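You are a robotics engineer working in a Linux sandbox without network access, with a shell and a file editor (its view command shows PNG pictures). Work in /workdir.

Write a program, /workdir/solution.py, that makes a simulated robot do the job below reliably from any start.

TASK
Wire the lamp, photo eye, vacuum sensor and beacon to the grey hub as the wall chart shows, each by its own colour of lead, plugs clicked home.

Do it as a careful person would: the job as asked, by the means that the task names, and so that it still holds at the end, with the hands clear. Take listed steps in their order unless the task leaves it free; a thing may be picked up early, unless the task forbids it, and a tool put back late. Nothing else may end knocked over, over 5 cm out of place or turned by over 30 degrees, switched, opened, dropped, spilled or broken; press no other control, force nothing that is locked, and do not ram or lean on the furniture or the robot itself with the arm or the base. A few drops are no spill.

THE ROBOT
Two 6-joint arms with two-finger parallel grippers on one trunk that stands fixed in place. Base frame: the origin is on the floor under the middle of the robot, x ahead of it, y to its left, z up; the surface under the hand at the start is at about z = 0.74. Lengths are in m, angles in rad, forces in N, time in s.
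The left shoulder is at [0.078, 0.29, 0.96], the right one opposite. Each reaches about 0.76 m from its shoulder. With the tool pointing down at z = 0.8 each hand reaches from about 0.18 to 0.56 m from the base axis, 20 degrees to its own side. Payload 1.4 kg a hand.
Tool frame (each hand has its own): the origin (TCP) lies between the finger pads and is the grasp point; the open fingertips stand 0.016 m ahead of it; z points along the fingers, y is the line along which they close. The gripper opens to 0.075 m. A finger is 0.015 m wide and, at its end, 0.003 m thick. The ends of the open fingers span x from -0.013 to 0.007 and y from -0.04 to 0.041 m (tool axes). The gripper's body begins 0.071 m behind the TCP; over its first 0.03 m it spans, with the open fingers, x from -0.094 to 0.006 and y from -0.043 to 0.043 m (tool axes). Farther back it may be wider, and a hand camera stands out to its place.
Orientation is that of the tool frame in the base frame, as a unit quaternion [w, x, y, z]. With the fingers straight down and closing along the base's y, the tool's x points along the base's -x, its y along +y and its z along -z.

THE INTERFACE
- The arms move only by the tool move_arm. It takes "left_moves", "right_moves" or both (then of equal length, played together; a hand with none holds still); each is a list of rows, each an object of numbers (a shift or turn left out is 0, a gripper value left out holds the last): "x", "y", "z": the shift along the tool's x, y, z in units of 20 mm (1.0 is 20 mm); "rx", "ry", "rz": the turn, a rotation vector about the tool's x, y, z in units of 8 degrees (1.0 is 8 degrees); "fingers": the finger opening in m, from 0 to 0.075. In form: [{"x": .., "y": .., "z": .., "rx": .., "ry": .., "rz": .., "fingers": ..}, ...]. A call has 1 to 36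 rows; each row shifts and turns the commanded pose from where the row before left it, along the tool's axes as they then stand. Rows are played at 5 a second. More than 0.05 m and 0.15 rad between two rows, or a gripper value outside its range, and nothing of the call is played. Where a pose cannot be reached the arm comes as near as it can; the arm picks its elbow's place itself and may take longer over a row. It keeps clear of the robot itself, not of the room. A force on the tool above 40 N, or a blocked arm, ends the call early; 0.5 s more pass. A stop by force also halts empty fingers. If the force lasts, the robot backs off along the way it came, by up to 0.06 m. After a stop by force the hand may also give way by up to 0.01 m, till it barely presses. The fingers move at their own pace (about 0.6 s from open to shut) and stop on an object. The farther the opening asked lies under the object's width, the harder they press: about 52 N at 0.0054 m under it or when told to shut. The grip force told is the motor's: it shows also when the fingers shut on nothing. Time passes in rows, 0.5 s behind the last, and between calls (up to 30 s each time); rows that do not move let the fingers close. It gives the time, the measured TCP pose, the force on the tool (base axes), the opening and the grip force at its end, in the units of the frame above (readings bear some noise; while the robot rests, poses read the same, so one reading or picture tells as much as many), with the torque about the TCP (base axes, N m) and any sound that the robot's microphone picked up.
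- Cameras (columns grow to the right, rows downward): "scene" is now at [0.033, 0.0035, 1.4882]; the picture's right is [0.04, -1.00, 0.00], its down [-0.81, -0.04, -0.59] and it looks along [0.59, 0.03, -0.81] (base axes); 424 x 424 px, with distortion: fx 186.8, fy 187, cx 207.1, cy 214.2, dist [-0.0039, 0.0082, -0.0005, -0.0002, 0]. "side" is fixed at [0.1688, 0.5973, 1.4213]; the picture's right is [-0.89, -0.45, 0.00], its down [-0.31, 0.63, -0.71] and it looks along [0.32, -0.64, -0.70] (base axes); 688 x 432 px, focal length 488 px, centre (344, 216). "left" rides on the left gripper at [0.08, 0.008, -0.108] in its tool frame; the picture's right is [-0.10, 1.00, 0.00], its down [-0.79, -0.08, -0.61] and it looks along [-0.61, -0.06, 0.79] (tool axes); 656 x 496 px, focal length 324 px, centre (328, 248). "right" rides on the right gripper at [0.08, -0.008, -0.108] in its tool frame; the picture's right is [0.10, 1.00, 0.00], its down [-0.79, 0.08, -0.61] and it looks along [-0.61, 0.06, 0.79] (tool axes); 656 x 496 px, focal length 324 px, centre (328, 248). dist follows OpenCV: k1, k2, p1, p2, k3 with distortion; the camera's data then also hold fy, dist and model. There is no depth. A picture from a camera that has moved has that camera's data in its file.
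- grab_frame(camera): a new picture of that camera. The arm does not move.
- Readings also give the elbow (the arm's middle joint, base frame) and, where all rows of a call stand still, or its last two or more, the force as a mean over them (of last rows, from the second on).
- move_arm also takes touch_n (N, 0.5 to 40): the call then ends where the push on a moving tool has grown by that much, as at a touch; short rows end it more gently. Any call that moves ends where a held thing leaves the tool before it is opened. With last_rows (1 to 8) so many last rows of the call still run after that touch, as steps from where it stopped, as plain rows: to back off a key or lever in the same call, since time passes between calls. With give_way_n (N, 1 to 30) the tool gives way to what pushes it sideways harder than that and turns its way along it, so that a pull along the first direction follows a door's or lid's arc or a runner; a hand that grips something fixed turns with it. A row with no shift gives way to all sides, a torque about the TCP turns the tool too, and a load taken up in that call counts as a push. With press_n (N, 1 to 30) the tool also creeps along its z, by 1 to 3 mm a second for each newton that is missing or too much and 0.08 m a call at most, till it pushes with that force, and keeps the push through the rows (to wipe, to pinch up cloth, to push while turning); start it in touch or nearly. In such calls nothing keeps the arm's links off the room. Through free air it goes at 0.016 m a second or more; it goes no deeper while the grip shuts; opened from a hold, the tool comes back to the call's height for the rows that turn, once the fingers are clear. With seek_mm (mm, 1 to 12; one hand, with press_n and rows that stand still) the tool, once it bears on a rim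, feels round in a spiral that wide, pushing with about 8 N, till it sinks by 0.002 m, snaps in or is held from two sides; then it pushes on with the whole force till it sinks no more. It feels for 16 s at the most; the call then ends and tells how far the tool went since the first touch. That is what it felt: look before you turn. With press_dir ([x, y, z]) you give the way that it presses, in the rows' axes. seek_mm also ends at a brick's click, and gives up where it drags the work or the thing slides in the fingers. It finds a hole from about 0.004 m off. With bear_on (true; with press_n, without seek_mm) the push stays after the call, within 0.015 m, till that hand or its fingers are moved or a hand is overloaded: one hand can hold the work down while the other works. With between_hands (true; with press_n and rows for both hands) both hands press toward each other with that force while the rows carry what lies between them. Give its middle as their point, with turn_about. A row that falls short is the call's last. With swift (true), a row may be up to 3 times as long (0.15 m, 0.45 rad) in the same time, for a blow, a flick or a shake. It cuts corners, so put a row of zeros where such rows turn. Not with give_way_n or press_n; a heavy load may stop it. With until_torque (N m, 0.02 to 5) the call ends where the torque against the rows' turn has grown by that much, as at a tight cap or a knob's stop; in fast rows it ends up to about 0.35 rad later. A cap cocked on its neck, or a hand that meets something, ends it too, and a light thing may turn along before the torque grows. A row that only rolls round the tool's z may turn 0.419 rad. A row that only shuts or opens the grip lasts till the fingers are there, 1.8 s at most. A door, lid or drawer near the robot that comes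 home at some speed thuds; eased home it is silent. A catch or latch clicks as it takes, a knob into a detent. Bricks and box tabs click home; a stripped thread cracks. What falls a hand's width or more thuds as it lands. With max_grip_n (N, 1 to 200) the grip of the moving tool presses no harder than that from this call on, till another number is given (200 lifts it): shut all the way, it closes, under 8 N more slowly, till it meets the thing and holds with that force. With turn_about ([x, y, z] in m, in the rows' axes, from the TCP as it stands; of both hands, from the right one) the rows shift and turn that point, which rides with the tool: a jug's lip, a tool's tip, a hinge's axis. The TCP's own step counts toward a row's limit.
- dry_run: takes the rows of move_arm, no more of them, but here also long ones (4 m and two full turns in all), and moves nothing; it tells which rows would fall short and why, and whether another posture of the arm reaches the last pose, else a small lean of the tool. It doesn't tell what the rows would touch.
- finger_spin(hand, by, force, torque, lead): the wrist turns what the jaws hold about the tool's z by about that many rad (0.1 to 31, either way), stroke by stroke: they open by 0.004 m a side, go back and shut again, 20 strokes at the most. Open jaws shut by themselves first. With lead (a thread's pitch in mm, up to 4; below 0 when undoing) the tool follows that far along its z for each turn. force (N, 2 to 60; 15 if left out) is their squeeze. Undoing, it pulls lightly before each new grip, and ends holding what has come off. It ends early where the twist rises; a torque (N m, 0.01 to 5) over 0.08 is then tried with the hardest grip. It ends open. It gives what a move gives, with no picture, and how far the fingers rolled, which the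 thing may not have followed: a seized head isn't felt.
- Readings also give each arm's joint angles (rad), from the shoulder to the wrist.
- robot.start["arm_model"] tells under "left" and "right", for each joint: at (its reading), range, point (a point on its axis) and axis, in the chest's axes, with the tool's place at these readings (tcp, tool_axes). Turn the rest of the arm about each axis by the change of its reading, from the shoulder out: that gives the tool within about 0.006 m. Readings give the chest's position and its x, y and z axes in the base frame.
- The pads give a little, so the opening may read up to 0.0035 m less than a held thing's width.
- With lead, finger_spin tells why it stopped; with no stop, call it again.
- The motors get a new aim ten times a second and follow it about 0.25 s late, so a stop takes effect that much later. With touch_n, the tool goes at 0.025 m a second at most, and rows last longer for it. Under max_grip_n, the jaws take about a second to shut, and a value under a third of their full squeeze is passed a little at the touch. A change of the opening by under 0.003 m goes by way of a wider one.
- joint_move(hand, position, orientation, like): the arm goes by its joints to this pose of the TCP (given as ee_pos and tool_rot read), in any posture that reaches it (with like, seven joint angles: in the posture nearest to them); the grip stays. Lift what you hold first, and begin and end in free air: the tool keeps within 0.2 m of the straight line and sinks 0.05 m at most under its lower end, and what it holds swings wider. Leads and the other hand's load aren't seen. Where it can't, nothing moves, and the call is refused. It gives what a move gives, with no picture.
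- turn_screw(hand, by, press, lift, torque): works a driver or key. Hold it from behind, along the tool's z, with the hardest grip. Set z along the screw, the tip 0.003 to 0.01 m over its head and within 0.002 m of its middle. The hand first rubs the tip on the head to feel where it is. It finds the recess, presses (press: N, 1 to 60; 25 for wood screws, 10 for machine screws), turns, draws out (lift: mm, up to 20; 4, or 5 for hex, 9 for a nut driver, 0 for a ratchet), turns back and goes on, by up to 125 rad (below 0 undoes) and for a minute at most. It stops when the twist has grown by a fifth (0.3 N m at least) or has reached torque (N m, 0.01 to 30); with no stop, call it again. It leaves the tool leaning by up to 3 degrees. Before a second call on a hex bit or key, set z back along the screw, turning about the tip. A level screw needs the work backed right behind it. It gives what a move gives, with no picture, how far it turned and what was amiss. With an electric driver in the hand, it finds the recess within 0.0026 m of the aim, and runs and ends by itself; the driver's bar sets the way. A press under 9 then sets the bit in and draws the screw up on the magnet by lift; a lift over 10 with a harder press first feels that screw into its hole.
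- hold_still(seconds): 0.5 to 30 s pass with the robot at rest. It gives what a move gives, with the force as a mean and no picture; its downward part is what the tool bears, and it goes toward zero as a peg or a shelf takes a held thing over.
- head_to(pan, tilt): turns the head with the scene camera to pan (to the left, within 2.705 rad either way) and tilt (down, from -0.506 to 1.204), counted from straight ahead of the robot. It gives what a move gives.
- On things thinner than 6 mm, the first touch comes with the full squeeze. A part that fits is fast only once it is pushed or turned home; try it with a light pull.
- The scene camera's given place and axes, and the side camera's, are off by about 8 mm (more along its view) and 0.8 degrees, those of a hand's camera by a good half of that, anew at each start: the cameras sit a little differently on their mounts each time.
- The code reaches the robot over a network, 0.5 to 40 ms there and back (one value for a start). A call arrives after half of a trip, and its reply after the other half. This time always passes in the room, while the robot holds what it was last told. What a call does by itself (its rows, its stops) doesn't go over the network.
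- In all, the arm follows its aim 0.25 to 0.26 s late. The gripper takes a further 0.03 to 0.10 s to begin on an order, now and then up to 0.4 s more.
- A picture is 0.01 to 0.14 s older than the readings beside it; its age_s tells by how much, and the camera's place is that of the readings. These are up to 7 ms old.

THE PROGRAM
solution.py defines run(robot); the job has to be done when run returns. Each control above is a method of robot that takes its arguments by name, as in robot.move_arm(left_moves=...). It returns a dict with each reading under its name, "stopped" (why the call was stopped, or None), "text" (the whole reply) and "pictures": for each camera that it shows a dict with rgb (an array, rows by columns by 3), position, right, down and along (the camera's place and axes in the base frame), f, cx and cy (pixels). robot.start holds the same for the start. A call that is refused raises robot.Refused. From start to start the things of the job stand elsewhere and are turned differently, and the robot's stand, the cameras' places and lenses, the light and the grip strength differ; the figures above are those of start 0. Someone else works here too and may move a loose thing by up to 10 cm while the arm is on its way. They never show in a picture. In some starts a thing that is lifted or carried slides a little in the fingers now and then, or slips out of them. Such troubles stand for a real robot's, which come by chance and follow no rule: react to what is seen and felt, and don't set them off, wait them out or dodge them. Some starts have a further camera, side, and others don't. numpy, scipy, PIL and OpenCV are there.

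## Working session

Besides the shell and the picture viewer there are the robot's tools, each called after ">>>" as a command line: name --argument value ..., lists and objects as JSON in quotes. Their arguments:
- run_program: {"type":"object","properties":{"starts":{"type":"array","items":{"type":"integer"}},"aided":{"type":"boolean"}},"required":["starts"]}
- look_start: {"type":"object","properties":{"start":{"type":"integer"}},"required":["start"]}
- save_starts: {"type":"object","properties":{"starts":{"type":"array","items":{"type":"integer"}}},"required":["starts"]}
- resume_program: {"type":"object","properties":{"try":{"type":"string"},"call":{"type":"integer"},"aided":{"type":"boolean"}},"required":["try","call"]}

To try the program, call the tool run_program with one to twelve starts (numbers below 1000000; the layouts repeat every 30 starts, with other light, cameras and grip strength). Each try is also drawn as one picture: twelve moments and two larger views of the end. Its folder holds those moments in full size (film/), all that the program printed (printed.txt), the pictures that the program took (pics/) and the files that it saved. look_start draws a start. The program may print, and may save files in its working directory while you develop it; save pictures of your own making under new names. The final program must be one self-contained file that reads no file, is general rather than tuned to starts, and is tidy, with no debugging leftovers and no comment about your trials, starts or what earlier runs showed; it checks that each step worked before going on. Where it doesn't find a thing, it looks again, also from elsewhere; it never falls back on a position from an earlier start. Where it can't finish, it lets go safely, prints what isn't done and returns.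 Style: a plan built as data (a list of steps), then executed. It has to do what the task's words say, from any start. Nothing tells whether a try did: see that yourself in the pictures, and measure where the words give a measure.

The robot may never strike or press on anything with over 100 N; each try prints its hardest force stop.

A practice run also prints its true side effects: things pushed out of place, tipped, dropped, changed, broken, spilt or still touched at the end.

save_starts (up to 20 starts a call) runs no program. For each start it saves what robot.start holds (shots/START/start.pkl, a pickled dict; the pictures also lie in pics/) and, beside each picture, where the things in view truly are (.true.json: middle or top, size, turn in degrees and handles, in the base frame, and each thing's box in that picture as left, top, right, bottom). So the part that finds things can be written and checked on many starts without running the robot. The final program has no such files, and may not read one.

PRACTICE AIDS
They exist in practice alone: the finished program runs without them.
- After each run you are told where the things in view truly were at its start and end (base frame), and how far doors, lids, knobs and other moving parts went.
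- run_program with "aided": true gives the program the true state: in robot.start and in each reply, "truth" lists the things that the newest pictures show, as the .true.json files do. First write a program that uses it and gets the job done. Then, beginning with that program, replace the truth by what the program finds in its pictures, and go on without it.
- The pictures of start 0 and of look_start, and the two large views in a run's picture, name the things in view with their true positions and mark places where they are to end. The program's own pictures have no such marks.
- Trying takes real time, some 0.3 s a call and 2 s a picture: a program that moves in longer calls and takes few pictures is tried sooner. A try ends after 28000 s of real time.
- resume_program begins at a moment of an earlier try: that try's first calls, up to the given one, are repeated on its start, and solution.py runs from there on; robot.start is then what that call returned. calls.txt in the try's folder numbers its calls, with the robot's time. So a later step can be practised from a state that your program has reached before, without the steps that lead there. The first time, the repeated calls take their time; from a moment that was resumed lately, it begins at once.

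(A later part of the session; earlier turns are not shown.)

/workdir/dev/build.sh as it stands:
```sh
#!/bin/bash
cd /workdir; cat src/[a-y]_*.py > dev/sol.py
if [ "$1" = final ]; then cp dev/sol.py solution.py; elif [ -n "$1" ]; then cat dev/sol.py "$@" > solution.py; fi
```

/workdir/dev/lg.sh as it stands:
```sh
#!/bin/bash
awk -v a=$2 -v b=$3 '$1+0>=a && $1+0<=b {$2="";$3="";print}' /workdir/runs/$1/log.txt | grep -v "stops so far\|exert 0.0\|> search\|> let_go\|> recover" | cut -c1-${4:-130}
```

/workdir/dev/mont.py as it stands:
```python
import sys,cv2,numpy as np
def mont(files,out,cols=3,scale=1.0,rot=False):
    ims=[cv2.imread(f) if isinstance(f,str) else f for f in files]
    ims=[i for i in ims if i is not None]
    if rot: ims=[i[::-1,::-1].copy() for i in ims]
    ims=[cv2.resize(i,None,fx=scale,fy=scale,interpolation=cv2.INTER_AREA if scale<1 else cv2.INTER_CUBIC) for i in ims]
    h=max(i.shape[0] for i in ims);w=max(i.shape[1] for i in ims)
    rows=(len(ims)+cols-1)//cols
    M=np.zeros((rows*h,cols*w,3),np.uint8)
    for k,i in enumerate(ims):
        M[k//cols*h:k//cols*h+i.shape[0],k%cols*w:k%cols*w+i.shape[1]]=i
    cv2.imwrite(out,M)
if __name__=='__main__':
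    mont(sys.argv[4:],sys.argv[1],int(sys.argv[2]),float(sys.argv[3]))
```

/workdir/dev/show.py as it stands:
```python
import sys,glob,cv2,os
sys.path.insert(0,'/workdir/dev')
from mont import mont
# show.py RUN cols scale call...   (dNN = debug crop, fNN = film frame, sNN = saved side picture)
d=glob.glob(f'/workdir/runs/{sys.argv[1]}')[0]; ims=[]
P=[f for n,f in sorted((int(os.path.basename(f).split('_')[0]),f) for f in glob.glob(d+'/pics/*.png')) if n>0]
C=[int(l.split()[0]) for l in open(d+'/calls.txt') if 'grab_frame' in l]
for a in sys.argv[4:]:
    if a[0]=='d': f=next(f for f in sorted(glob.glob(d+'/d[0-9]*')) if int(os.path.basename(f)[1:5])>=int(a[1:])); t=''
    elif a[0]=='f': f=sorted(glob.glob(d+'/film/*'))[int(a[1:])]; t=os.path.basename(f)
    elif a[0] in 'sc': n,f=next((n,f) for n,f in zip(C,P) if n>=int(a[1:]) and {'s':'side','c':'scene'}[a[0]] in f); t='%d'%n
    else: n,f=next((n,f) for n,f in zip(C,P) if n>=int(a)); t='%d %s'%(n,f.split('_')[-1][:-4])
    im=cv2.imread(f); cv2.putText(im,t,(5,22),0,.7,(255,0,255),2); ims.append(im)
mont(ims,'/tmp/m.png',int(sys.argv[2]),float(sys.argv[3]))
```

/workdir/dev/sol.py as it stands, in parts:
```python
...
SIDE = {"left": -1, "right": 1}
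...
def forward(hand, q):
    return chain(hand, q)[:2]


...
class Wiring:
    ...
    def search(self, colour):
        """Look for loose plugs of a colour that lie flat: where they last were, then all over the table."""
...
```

```bash
cd /workdir; cut -c1-170 runs/029_start47/log.txt | head -n -5
```

```text
   0     0     2  > press_again lamp
   3  1052    13    fit share 0.76 moved [ 0.6 -1.2 -6. ] err [-8.  4. -2.] tilt 1/4 
   7  1057    20    grip left w 12.9 F [-0.7 -1.1 -0.2] at [0.216 0.371 0.81 ] z [-0. -0. -1.]
   8  1058    22    exert -11.0 F [0.6 2.9 7.2] pin [-0.2 -1.2 -3.5] tilt 1.1
   9  1060    25    exert -20.0 F [-0.2  3.  14.8] pin [-0.7 -0.9 -4.1] tilt 1.6
  10  1061    27    exert -27.0 F [ 0.2  4.5 20.9] pin [-3.  -1.7 -5. ] tilt 2.0
  11  1063    30    exert 0.0 F [ 1.4  2.4 -1.2] pin [ 0.5 -1.8 -3.1] tilt 2.4
  11  1063    30    > let_go left
  14  1066    35  > press_again X2
  17  1074    46    fit share 0.70 moved [-0.1  1.8  0.3] err [-5.  6.  4.] tilt 1/2 
  22  1079    59    grip left w 13.8 F [ 0.6 -1.1  4. ] at [0.221 0.101 0.808] z [ 0.01 -0.01 -1.  ]
  23  1081    63    exert -11.0 F [-2.4  1.1  7.2] pin [3.6 0.4 2. ] tilt 0.9
  24  1082    68    exert -20.0 F [-1.5 -0.7 15.2] pin [3.  0.2 1.2] tilt 0.6
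  25  1084    73    exert -27.0 F [-1.4 -0.8 21.6] pin [ 2.2 -0.   0.9] tilt 0.2
  26  1086    81    exert 0.0 F [-1.5  1.  -1.2] pin [ 3.8 -0.1  2.9] tilt 0.4
  26  1086    81    > let_go left
  29  1089    88  > press_again vacuum
  33  1098    99    fit share 0.97 moved [ 0.1 -0.6 -2.2] err [-4.  3.  2.] tilt 0/1 
  38  1103   110    grip right w 12.9 F [-0.6 -0.9  1. ] at [ 0.221 -0.118  0.807] z [-0.   -0.01 -1.  ]
  39  1104   114    exert -11.0 F [0.6 1.7 7.8] pin [ 0.3 -1.7  0.6] tilt 0.2
  40  1106   117    exert -20.0 F [ 1.3  2.8 15.6] pin [-0.2 -1.5  0.1] tilt 0.2
  41  1107   120    exert -27.0 F [ 0.5  2.4 22.6] pin [-1.9 -3.7 -1. ] tilt 0.1
  42  1109   126    exert 0.0 F [ 1.2  2.3 -1. ] pin [ 0.3 -2.   1.3] tilt 1.1
  42  1109   126    > let_go right
  47  1118   140  END [] {'X3': 'green', 'beacon': 'green', 'X1': 'yellow', 'eye': 'yellow', 'X4': 'blue', 'lamp': 'red', 'X2': 'red', 'vacuum': 'blue'}
```

```bash
cd /workdir; dev/build.sh dev/hook.py
```

```text
(no output)
```

>>> run_program --starts '[61,70]'

```text
start 61: the program ran to its end; ended at 1027 s after 803 calls; force stops 1, the hardest at 40 N; side effects: green lead is still touched; picture: runs/030_start61/film.png
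truly, at the start (base frame, m): yellow lead middle [0.299, -0.244, 0.742]; yellow plug middle [0.337, -0.114, 0.747], turned -24.0 degrees; yellow plug middle [0.295, -0.109, 0.747], turned -109.0 degrees; red lead middle [0.343, 0.211, 0.742]; red plug middle [0.333, 0.076, 0.747], turned 134.0 degrees; red plug middle [0.292, 0.086, 0.747], turned 16.0 degrees; green lead middle [0.42, 0.247, 0.742]; green plug middle [0.43, 0.113, 0.747], turned 168.0 degrees; green plug middle [0.389, 0.116, 0.747], turned 17.0 degrees; blue lead middle [0.452, -0.166, 0.742]; blue plug middle [0.427, -0.033, 0.747], turned 7.0 degrees; blue plug middle [0.387, -0.047, 0.747], turned -149.0 degrees
truly, at the end (base frame, m): yellow lead middle [0.275, 0.061, 0.799]; yellow plug middle [0.225, 0.154, 0.797], turned 171.0 degrees; yellow plug middle [0.224, 0.045, 0.789], turned 46.0 degrees; red lead middle [0.19, 0.135, 0.776]; red plug middle [0.235, 0.27, 0.787], turned 49.0 degrees; red plug middle [0.225, -0.005, 0.788], turned -74.0 degrees; green lead middle [0.196, -0.194, 0.798]; green plug middle [0.224, -0.056, 0.789], turned 24.0 degrees; green plug middle [0.225, -0.338, 0.786], turned 72.0 degrees; blue lead middle [0.179, -0.168, 0.771]; blue plug middle [0.225, -0.105, 0.789], turned 68.0 degrees; blue plug middle [0.225, -0.219, 0.792], turned 78.0 degrees

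start 70: the program ran to its end; ended at 748 s after 552 calls; force stops 0; side effects: none; picture: runs/030_start70/film.png
truly, at the start (base frame, m): yellow lead middle [0.517, -0.151, 0.742]; yellow plug middle [0.524, -0.016, 0.747], turned -163.0 degrees; yellow plug middle [0.483, -0.021, 0.747], turned -59.0 degrees; red lead middle [0.533, 0.307, 0.742]; red plug middle [0.524, 0.173, 0.747], turned 147.0 degrees; red plug middle [0.483, 0.182, 0.747], turned 5.0 degrees; green lead middle [0.68, 0.367, 0.742]; green plug middle [0.635, 0.24, 0.747], turned 144.0 degrees; green plug middle [0.598, 0.26, 0.747], turned -6.0 degrees; blue lead middle [0.59, -0.046, 0.742]; blue plug middle [0.66, 0.07, 0.747], turned -39.0 degrees; blue plug middle [0.621, 0.086, 0.747], turned 168.0 degrees
truly, at the end (base frame, m): yellow lead middle [0.344, 0.256, 0.827]; yellow plug middle [0.425, 0.305, 0.796], turned -110.0 degrees; yellow plug middle [0.424, 0.195, 0.789], turned -60.0 degrees; red lead middle [0.39, 0.284, 0.809]; red plug middle [0.424, 0.42, 0.797], turned 24.0 degrees; red plug middle [0.425, 0.145, 0.788], turned 52.0 degrees; green lead middle [0.382, -0.049, 0.815]; green plug middle [0.425, 0.095, 0.789], turned -153.0 degrees; green plug middle [0.425, -0.188, 0.786], turned 40.0 degrees; blue lead middle [0.365, 0.01, 0.787]; blue plug middle [0.424, -0.069, 0.793], turned -171.0 degrees; blue plug middle [0.425, 0.045, 0.788], turned -35.0 degrees
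```

```bash
cd /workdir; python3 dev/sm.py '030_*'
```

```text
030_start61 
  77 red: Pr111 H SlX2.* Pr-90 H Sllam.* 
  164 yellow: Pr-105 H SlX1.* Pr-90 H Sleye.* 
  255 blue: Pl125 H SrX4.* Pl-105 H Srvac.* 
  353 green: Pl-105 H Srbea.* Pl-105 H SrX3.... !467:[plug does not click home in X3] DOWN Pl-105 H SrX3.* !529:[red lead is out of reach] !543:[blue lead is out of reach] <667 heard: pop> <673 left hand out of reach, approached as far as the a> !673:[left arm cannot go on] !691:[not done: a lead may still touch robot] I REPRESS. REPRESS. REPRESS. <732 right hand out of reach, approached as far as the > REPRESS. <745 right hand out of reach, approached as far as the > REPRESS. <759 left hand out of reach, approache
  END 803 calls 1027s real 1865s missing [] 
030_start70 
  61 red: Pl98 H SrX2.* Pl-70/s3.0 DOWN Pr-90 H Sllam.* 
  177 yellow: Pr-90 H <195 stopped in row 25 (right hand): the arm was blocke> !195:[stopped in row 25 (right hand): arm was bloc] H SlX1.* Pl-70/s-6.0 DOWN Pr-105 H Sleye.* 
  297 blue: Pl-90 H SrX4.* Pl-55/s-6.0 Slvac.* 
  395 green: P DRAGl-90/s0.0 Pl-105 H Srbea.* Pl-90 H SrX3 !500:[right hand is held back] SrX3 !515:[right hand is held back] SrX3.* I 
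  END 552 calls 748s real 870s missing [] 
```

```bash
cd /workdir; dev/lg.sh 030_start61 505 803 210 | grep -v "exert"
```

```text
505   fit share 0.81 moved [ 1.2 0.3 -0.9]
505   fit share 0.81 moved [-0. -0.4 -1.2] SLID
505   held right a -8.7 s -3.1 off 0.7 w 12.9
511   TEXT ['heard: snap']
515   > tidy
529   on robot ('red', array([186., 274., 850.])) ('red', array([186., 268., 860.])) ('green', array([186., -58., 868.])) ('green', array([186., -58., 868.])) ('blue', array([ 186., -130., 835.])) ('blue', arra
529   > swing_away red [0.186 0.274 0.85 ]
543   on robot ('red', array([186., 274., 850.])) ('red', array([186., 270., 860.])) ('green', array([186., -58., 868.])) ('green', array([ 186., -340., 830.])) ('blue', array([ 186., -130., 835.])) ('blue', ar
543   > swing_away blue [ 0.186 -0.23 0.845]
557   on robot ('red', array([186., 268., 860.])) ('red', array([186., 268., 860.])) ('green', array([186., -59., 870.])) ('green', array([ 186., -338., 830.])) ('blue', array([ 186., -133., 835.])) ('blue', ar
557   > swing_away blue [ 0.186 -0.133 0.835]
562   grip right w 2.4 F [-0.8 0.8 3.9] at [ 0.187 -0.122 0.832] z [ 0. 0.05 -1. ]
563   draw [ -1.9 -11.1 -2.5] right 0 of 13 at [ 0.188 -0.122 0.833] x [-1. -0.01 0. ] F [-1.1 1.3 1.6]
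579   on robot ('red', array([186., 274., 850.])) ('red', array([186., 268., 860.])) ('yellow', array([186., 38., 870.])) ('yellow', array([186., 38., 870.])) ('green', array([186., -66., 840.])) ('green', arra
579   > swing_away yellow [0.186 0.038 0.87 ]
583   grip right w 1.7 F [-0.3 -0.2 1. ] at [0.185 0.038 0.852] z [-0.2 0. -0.98]
596   draw [-4.6 -0.3 4.3] right 13 of 13 at [0.232 0.046 0.846] x [ 0.9 -0.4 -0.18] F [ 1.1 2.2 -0.2]
602   draw [ 7.4 4.5 -3.9] right 4 of 16 at [0.26 0.041 0.818] x [ 0.9 -0.39 -0.2 ] F [-2.4 -2. 1.3]
618   on robot ('red', array([186., 274., 850.])) ('red', array([186., 271., 855.])) ('green', array([186., -67., 842.])) ('green', array([186., -67., 842.])) ('blue', array([ 186., -123., 830.])) ('blue', arra
618   > swing_away green [ 0.186 -0.067 0.842]
622   grip right w 1.7 F [-0.8 -0.6 1.3] at [ 0.185 -0.068 0.839] z [-0. -0. -1.]
635   draw [-0.5 -0.7 -2. ] right 13 of 13 at [ 0.23 -0.053 0.84 ] x [ 0.98 -0.2 -0. ] F [-0.1 2.4 2. ]
640   draw [9. 3.3 0.9] right 3 of 16 at [ 0.252 -0.057 0.813] x [ 0.98 -0.19 -0.03] F [-2.8 -0.7 1.8]
656   on robot ('red', array([186., 272., 855.])) ('red', array([186., 268., 860.])) ('green', array([ 186., -138., 820.])) ('green', array([ 186., -138., 820.])) ('blue', array([ 186., -230., 845.])) ('blue', 
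656   > swing_away red [0.186 0.268 0.86 ]
661   grip left w 2.4 F [-0.2 -0.3 0.9] at [0.185 0.268 0.85 ] z [-0.2 -0. -0.98]
667   TEXT ['heard: pop']
668   draw [-1.5 -0.9 1. ] left 7 of 7 at [0.209 0.258 0.861] x [ 0.3 -0.95 -0.07] F [0.7 0.4 0. ]
673   TEXT ['left hand out of reach, approached as far as the arm can: row 1 (row 1: joint 6 at its end (1 is at the shoulder); short by 0.012 m and 0.0 rad)']
691   on robot ('red', array([186., 207., 805.])) ('red', array([186., 207., 805.])) ('green', array([ 186., -137., 820.])) ('green', array([ 186., -334., 832.])) ('blue', array([ 186., -228., 845.])) ('blue', 
691   > inspect
697   > press_again X3
700   fit share 1.00 moved [ 0.7 -0.1 -1.3]
703   grip right w 13.3 F [0.1 0.1 3.2] at [ 0.204 -0.058 0.809] z [-0.01 -0.02 -1. ]
710   > press_again beacon
713   fit share 1.00 moved [-1.4 -0.6 -0.2]
716   grip right w 12.9 F [-0.1 -0.1 0.5] at [ 0.201 -0.338 0.809] z [-0. -0. -1.]
723   > press_again vacuum
726   fit share 1.00 moved [ 0.2 0.7 -2.8]
729   grip right w 12.9 F [-0.3 -0.4 3.5] at [ 0.204 -0.216 0.812] z [-0. 0. -1.]
732   TEXT ["right hand out of reach, approached as far as the arm can: row 1 (row 1: the arm would meet the robot's body; short by 0.007 m and 0.017 rad)"]
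736   > press_again X4
739   fit share 1.00 moved [-1.2 0.1 0.4]
742   grip right w 13.9 F [ 0.2 -0.6 3.7] at [ 0.204 -0.103 0.811] z [ 0. -0. -1.]
745   TEXT ["right hand out of reach, approached as far as the arm can: row 2 (row 2: the arm would meet the robot's body; short by 0.006 m and 0.017 rad)"]
749   > press_again eye
753   fit share 0.85 moved [0.6 0.6 0.1]
756   grip left w 13.3 F [-0.1 0.1 1.8] at [0.206 0.158 0.817] z [-0. 0.01 -1. ]
759   TEXT ["left hand out of reach, approached as far as the arm can: row 2 (row 2: the arm would meet the robot's body; short by 0.004 m and 0.017 rad)"]
763   > press_again X1
766   fit share 1.00 moved [ 0.4 -1.2 -3.4]
769   grip left w 13.6 F [-0.6 -0.7 3.1] at [0.205 0.045 0.808] z [-0.01 -0. -1. ]
772   TEXT ["left hand out of reach, approached as far as the arm can: row 2 (row 2: the arm would meet the robot's body; short by 0.003 m and 0.0 rad)"]
776   > press_again lamp
779   fit share 0.46 moved [ 1.9 4.2 -1. ]
783   grip left w 12.2 F [ 1.4 -0.8 -0.1] at [0.206 0.272 0.817] z [ 0. 0. -1.]
785   TEXT ["left hand out of reach, approached as far as the arm can: row 3 (row 3: the arm would meet the robot's body; short by 0.004 m and 0.0 rad)", 'stopped in row 4 (left hand): the force on the tool pas
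788   > press_again X2
791   fit share 0.88 moved [ 1.5 0.6 -3.5]
794   grip left w 12.9 F [-1. 0.6 1.3] at [ 0.207 -0.001 0.807] z [-0. 0. -1.]
803   END [] {'X3': 'green', 'beacon': 'green', 'vacuum': 'blue', 'X4': 'blue', 'eye': 'yellow', 'X1': 'yellow', 'lamp': 'red', 'X2': 'red'}
803   cal [ 1.3 0.3 0.8 2.4 3.2 -1.3] [0.06 0.07 0.78 0.9 0.73] [-0. -0.2 -0.2] [ 0.08 -0.27 0.01] hub [ 0.2059 -0.0284 0.7736] [3, 5, 7, 5, 5, 5, 4, 4, 2, 5, 4, 7, 6, 5, 5, 5, 6, 4, 6, 6, 3, 3, 2, 2, 1, 4, 3, 
803   cal [-0.3 -0.5 0.1 4.4 -0.5 2.8] [0.08 0.04 1. 1.16 0.25] [-0.1 -0.2 0.4] [-0.2 -0.43 0.02] hub [ 0.2059 -0.0284 0.7736] [3, 5, 7, 5, 5, 5, 4, 4, 2, 5, 4, 7, 6, 5, 5, 5, 6, 4, 6, 6, 3, 3, 2, 2, 1, 4, 3, 1
803   [[ 0.8 0.5 0.2 0.1 -0.1 -0.2 -0.4 -0.9]
```

```bash
cd /workdir; python3 dev/show.py 030_start61 3 0.8 516 518 520 522 525 529 683 687 691
```

```text
(no output)
```

View /tmp/m.png

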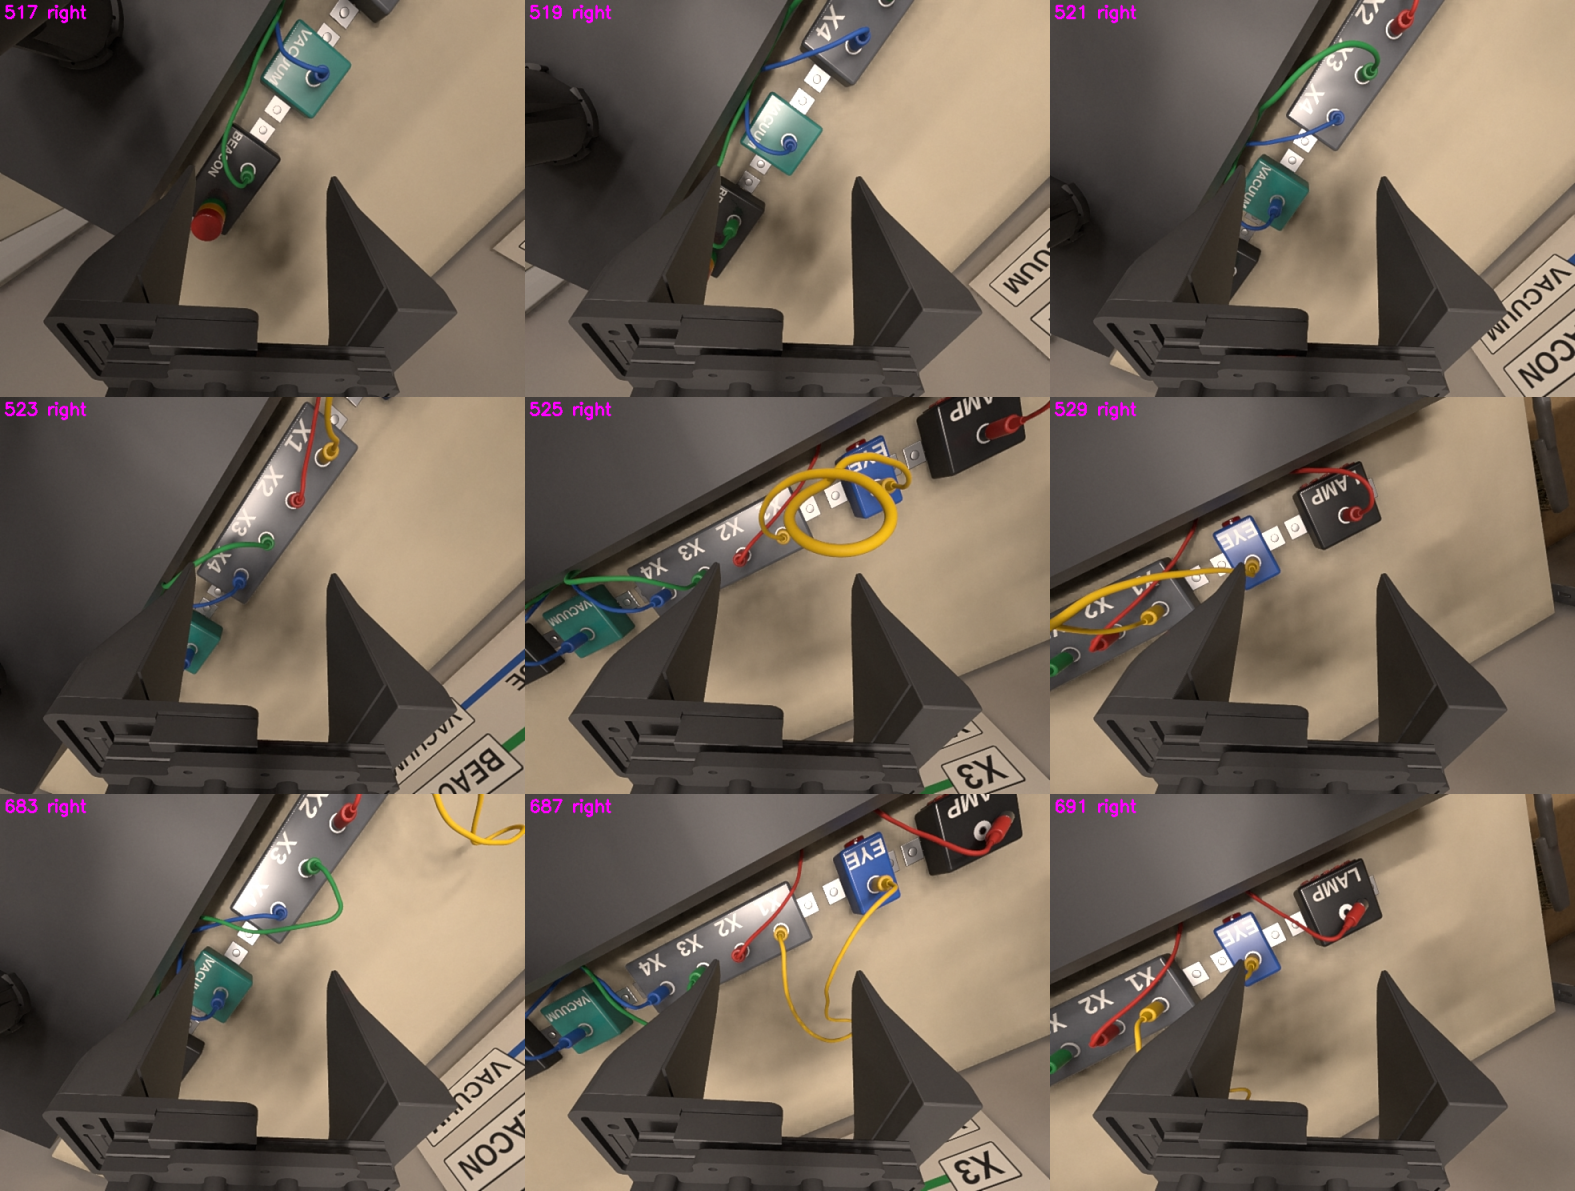

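```bash
cd /workdir/dev; cat > ls.py <<'E'
import sys,glob,re,numpy as np
from sol import *
for d in sorted(glob.glob('/workdir/runs/'+sys.argv[1])):
    try: W=np.loadtxt(d+'/wrench.txt'); L=open(d+'/log.txt').read().split('\n')
    except Exception: continue
    out={}
    for l in L:
        if m:=re.search(r'> connect (\w+)',l): c=m[1]
        if m:=re.search(r'> seat (\w+) (\w+)',l): h,n=m[1],m[2]; n0=int(l.split()[0])
        if 'heard: snap' in l:
            k=int(l.split()[0]); r=W[(W[:,0]<=k)&(W[:,1]==SIDE[h])][-1]; q=r[[2,3,5,6,7,8]]; R=forward(h,r[9:15])[1]
            r0=W[(W[:,0]<=n0)&(W[:,1]==SIDE[h])][-1]; R0=forward(h,r0[9:15])[1]
            out.setdefault(c,[]).append('%s%-6s cam %4.0f (from z %4.0f)'%(h[0],n,np.degrees(np.arctan2(R[1,0],R[0,0])),np.degrees(np.arctan2(R0[1,2],R0[0,2]))))
    print(d[14:]); [print('  %-6s'%c,' | '.join(v)) for c,v in out.items()]
E
python3 ls.py '01[78]*'; python3 ls.py '030*'; cd ..; python3 dev/show.py 030_start61 4 0.6 108 125 150 170 275 300 335 356 385 400 445 505
```

```text
017_start34
  green  lX3     cam -164 (from z  -89) | rbeacon cam -153 (from z   27)
  red    lX2     cam -179 (from z  -61) | llamp   cam  171 (from z  -75)
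  yellow rX1     cam -168 (from z   75) | leye    cam -174 (from z  -27)
  blue   rX4     cam  162 (from z   90) | rvacuum cam -168 (from z   89)
018_start47
  red    lX2     cam  112 (from z  -76) | llamp   cam  127 (from z  -75)
  green  lX3     cam  112 (from z  -63) | rbeacon cam -116 (from z   37)
  yellow lX1     cam -179 (from z  -43) | leye    cam  171 (from z  -59)
  blue   lX4     cam -162 (from z  -44) | rvacuum cam -116 (from z   55)
018_start58
  red    lX2     cam -122 (from z  -75) | llamp   cam -178 (from z  -42)
  yellow lX1     cam -158 (from z  -71) | leye    cam -178 (from z  -41)
  blue   rX4     cam -179 (from z   47) | rvacuum cam -179 (from z   47)
  green  rX3     cam -179 (from z   48) | rbeacon cam -160 (from z   63)
030_start61
  red    lX2     cam  112 (from z  -89) | llamp   cam  113 (from z  -46)
  yellow lX1     cam -122 (from z  -47) | leye    cam  118 (from z  -24)
  blue   rX4     cam -112 (from z   88) | rvacuum cam -117 (from z   58)
  green  rbeacon cam -108 (from z   57) | rX3     cam -152 (from z   59)
030_start70
  red    rX2     cam -134 (from z   89) | llamp   cam -177 (from z  -69)
  yellow lX1     cam  176 (from z  -59) | leye    cam -179 (from z  -61)
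  blue   rX4     cam  107 (from z   49) | lvacuum cam   25 (from z    5)
  green  rbeacon cam -160 (from z   72) | rX3     cam  -13 (from z  -26)
```

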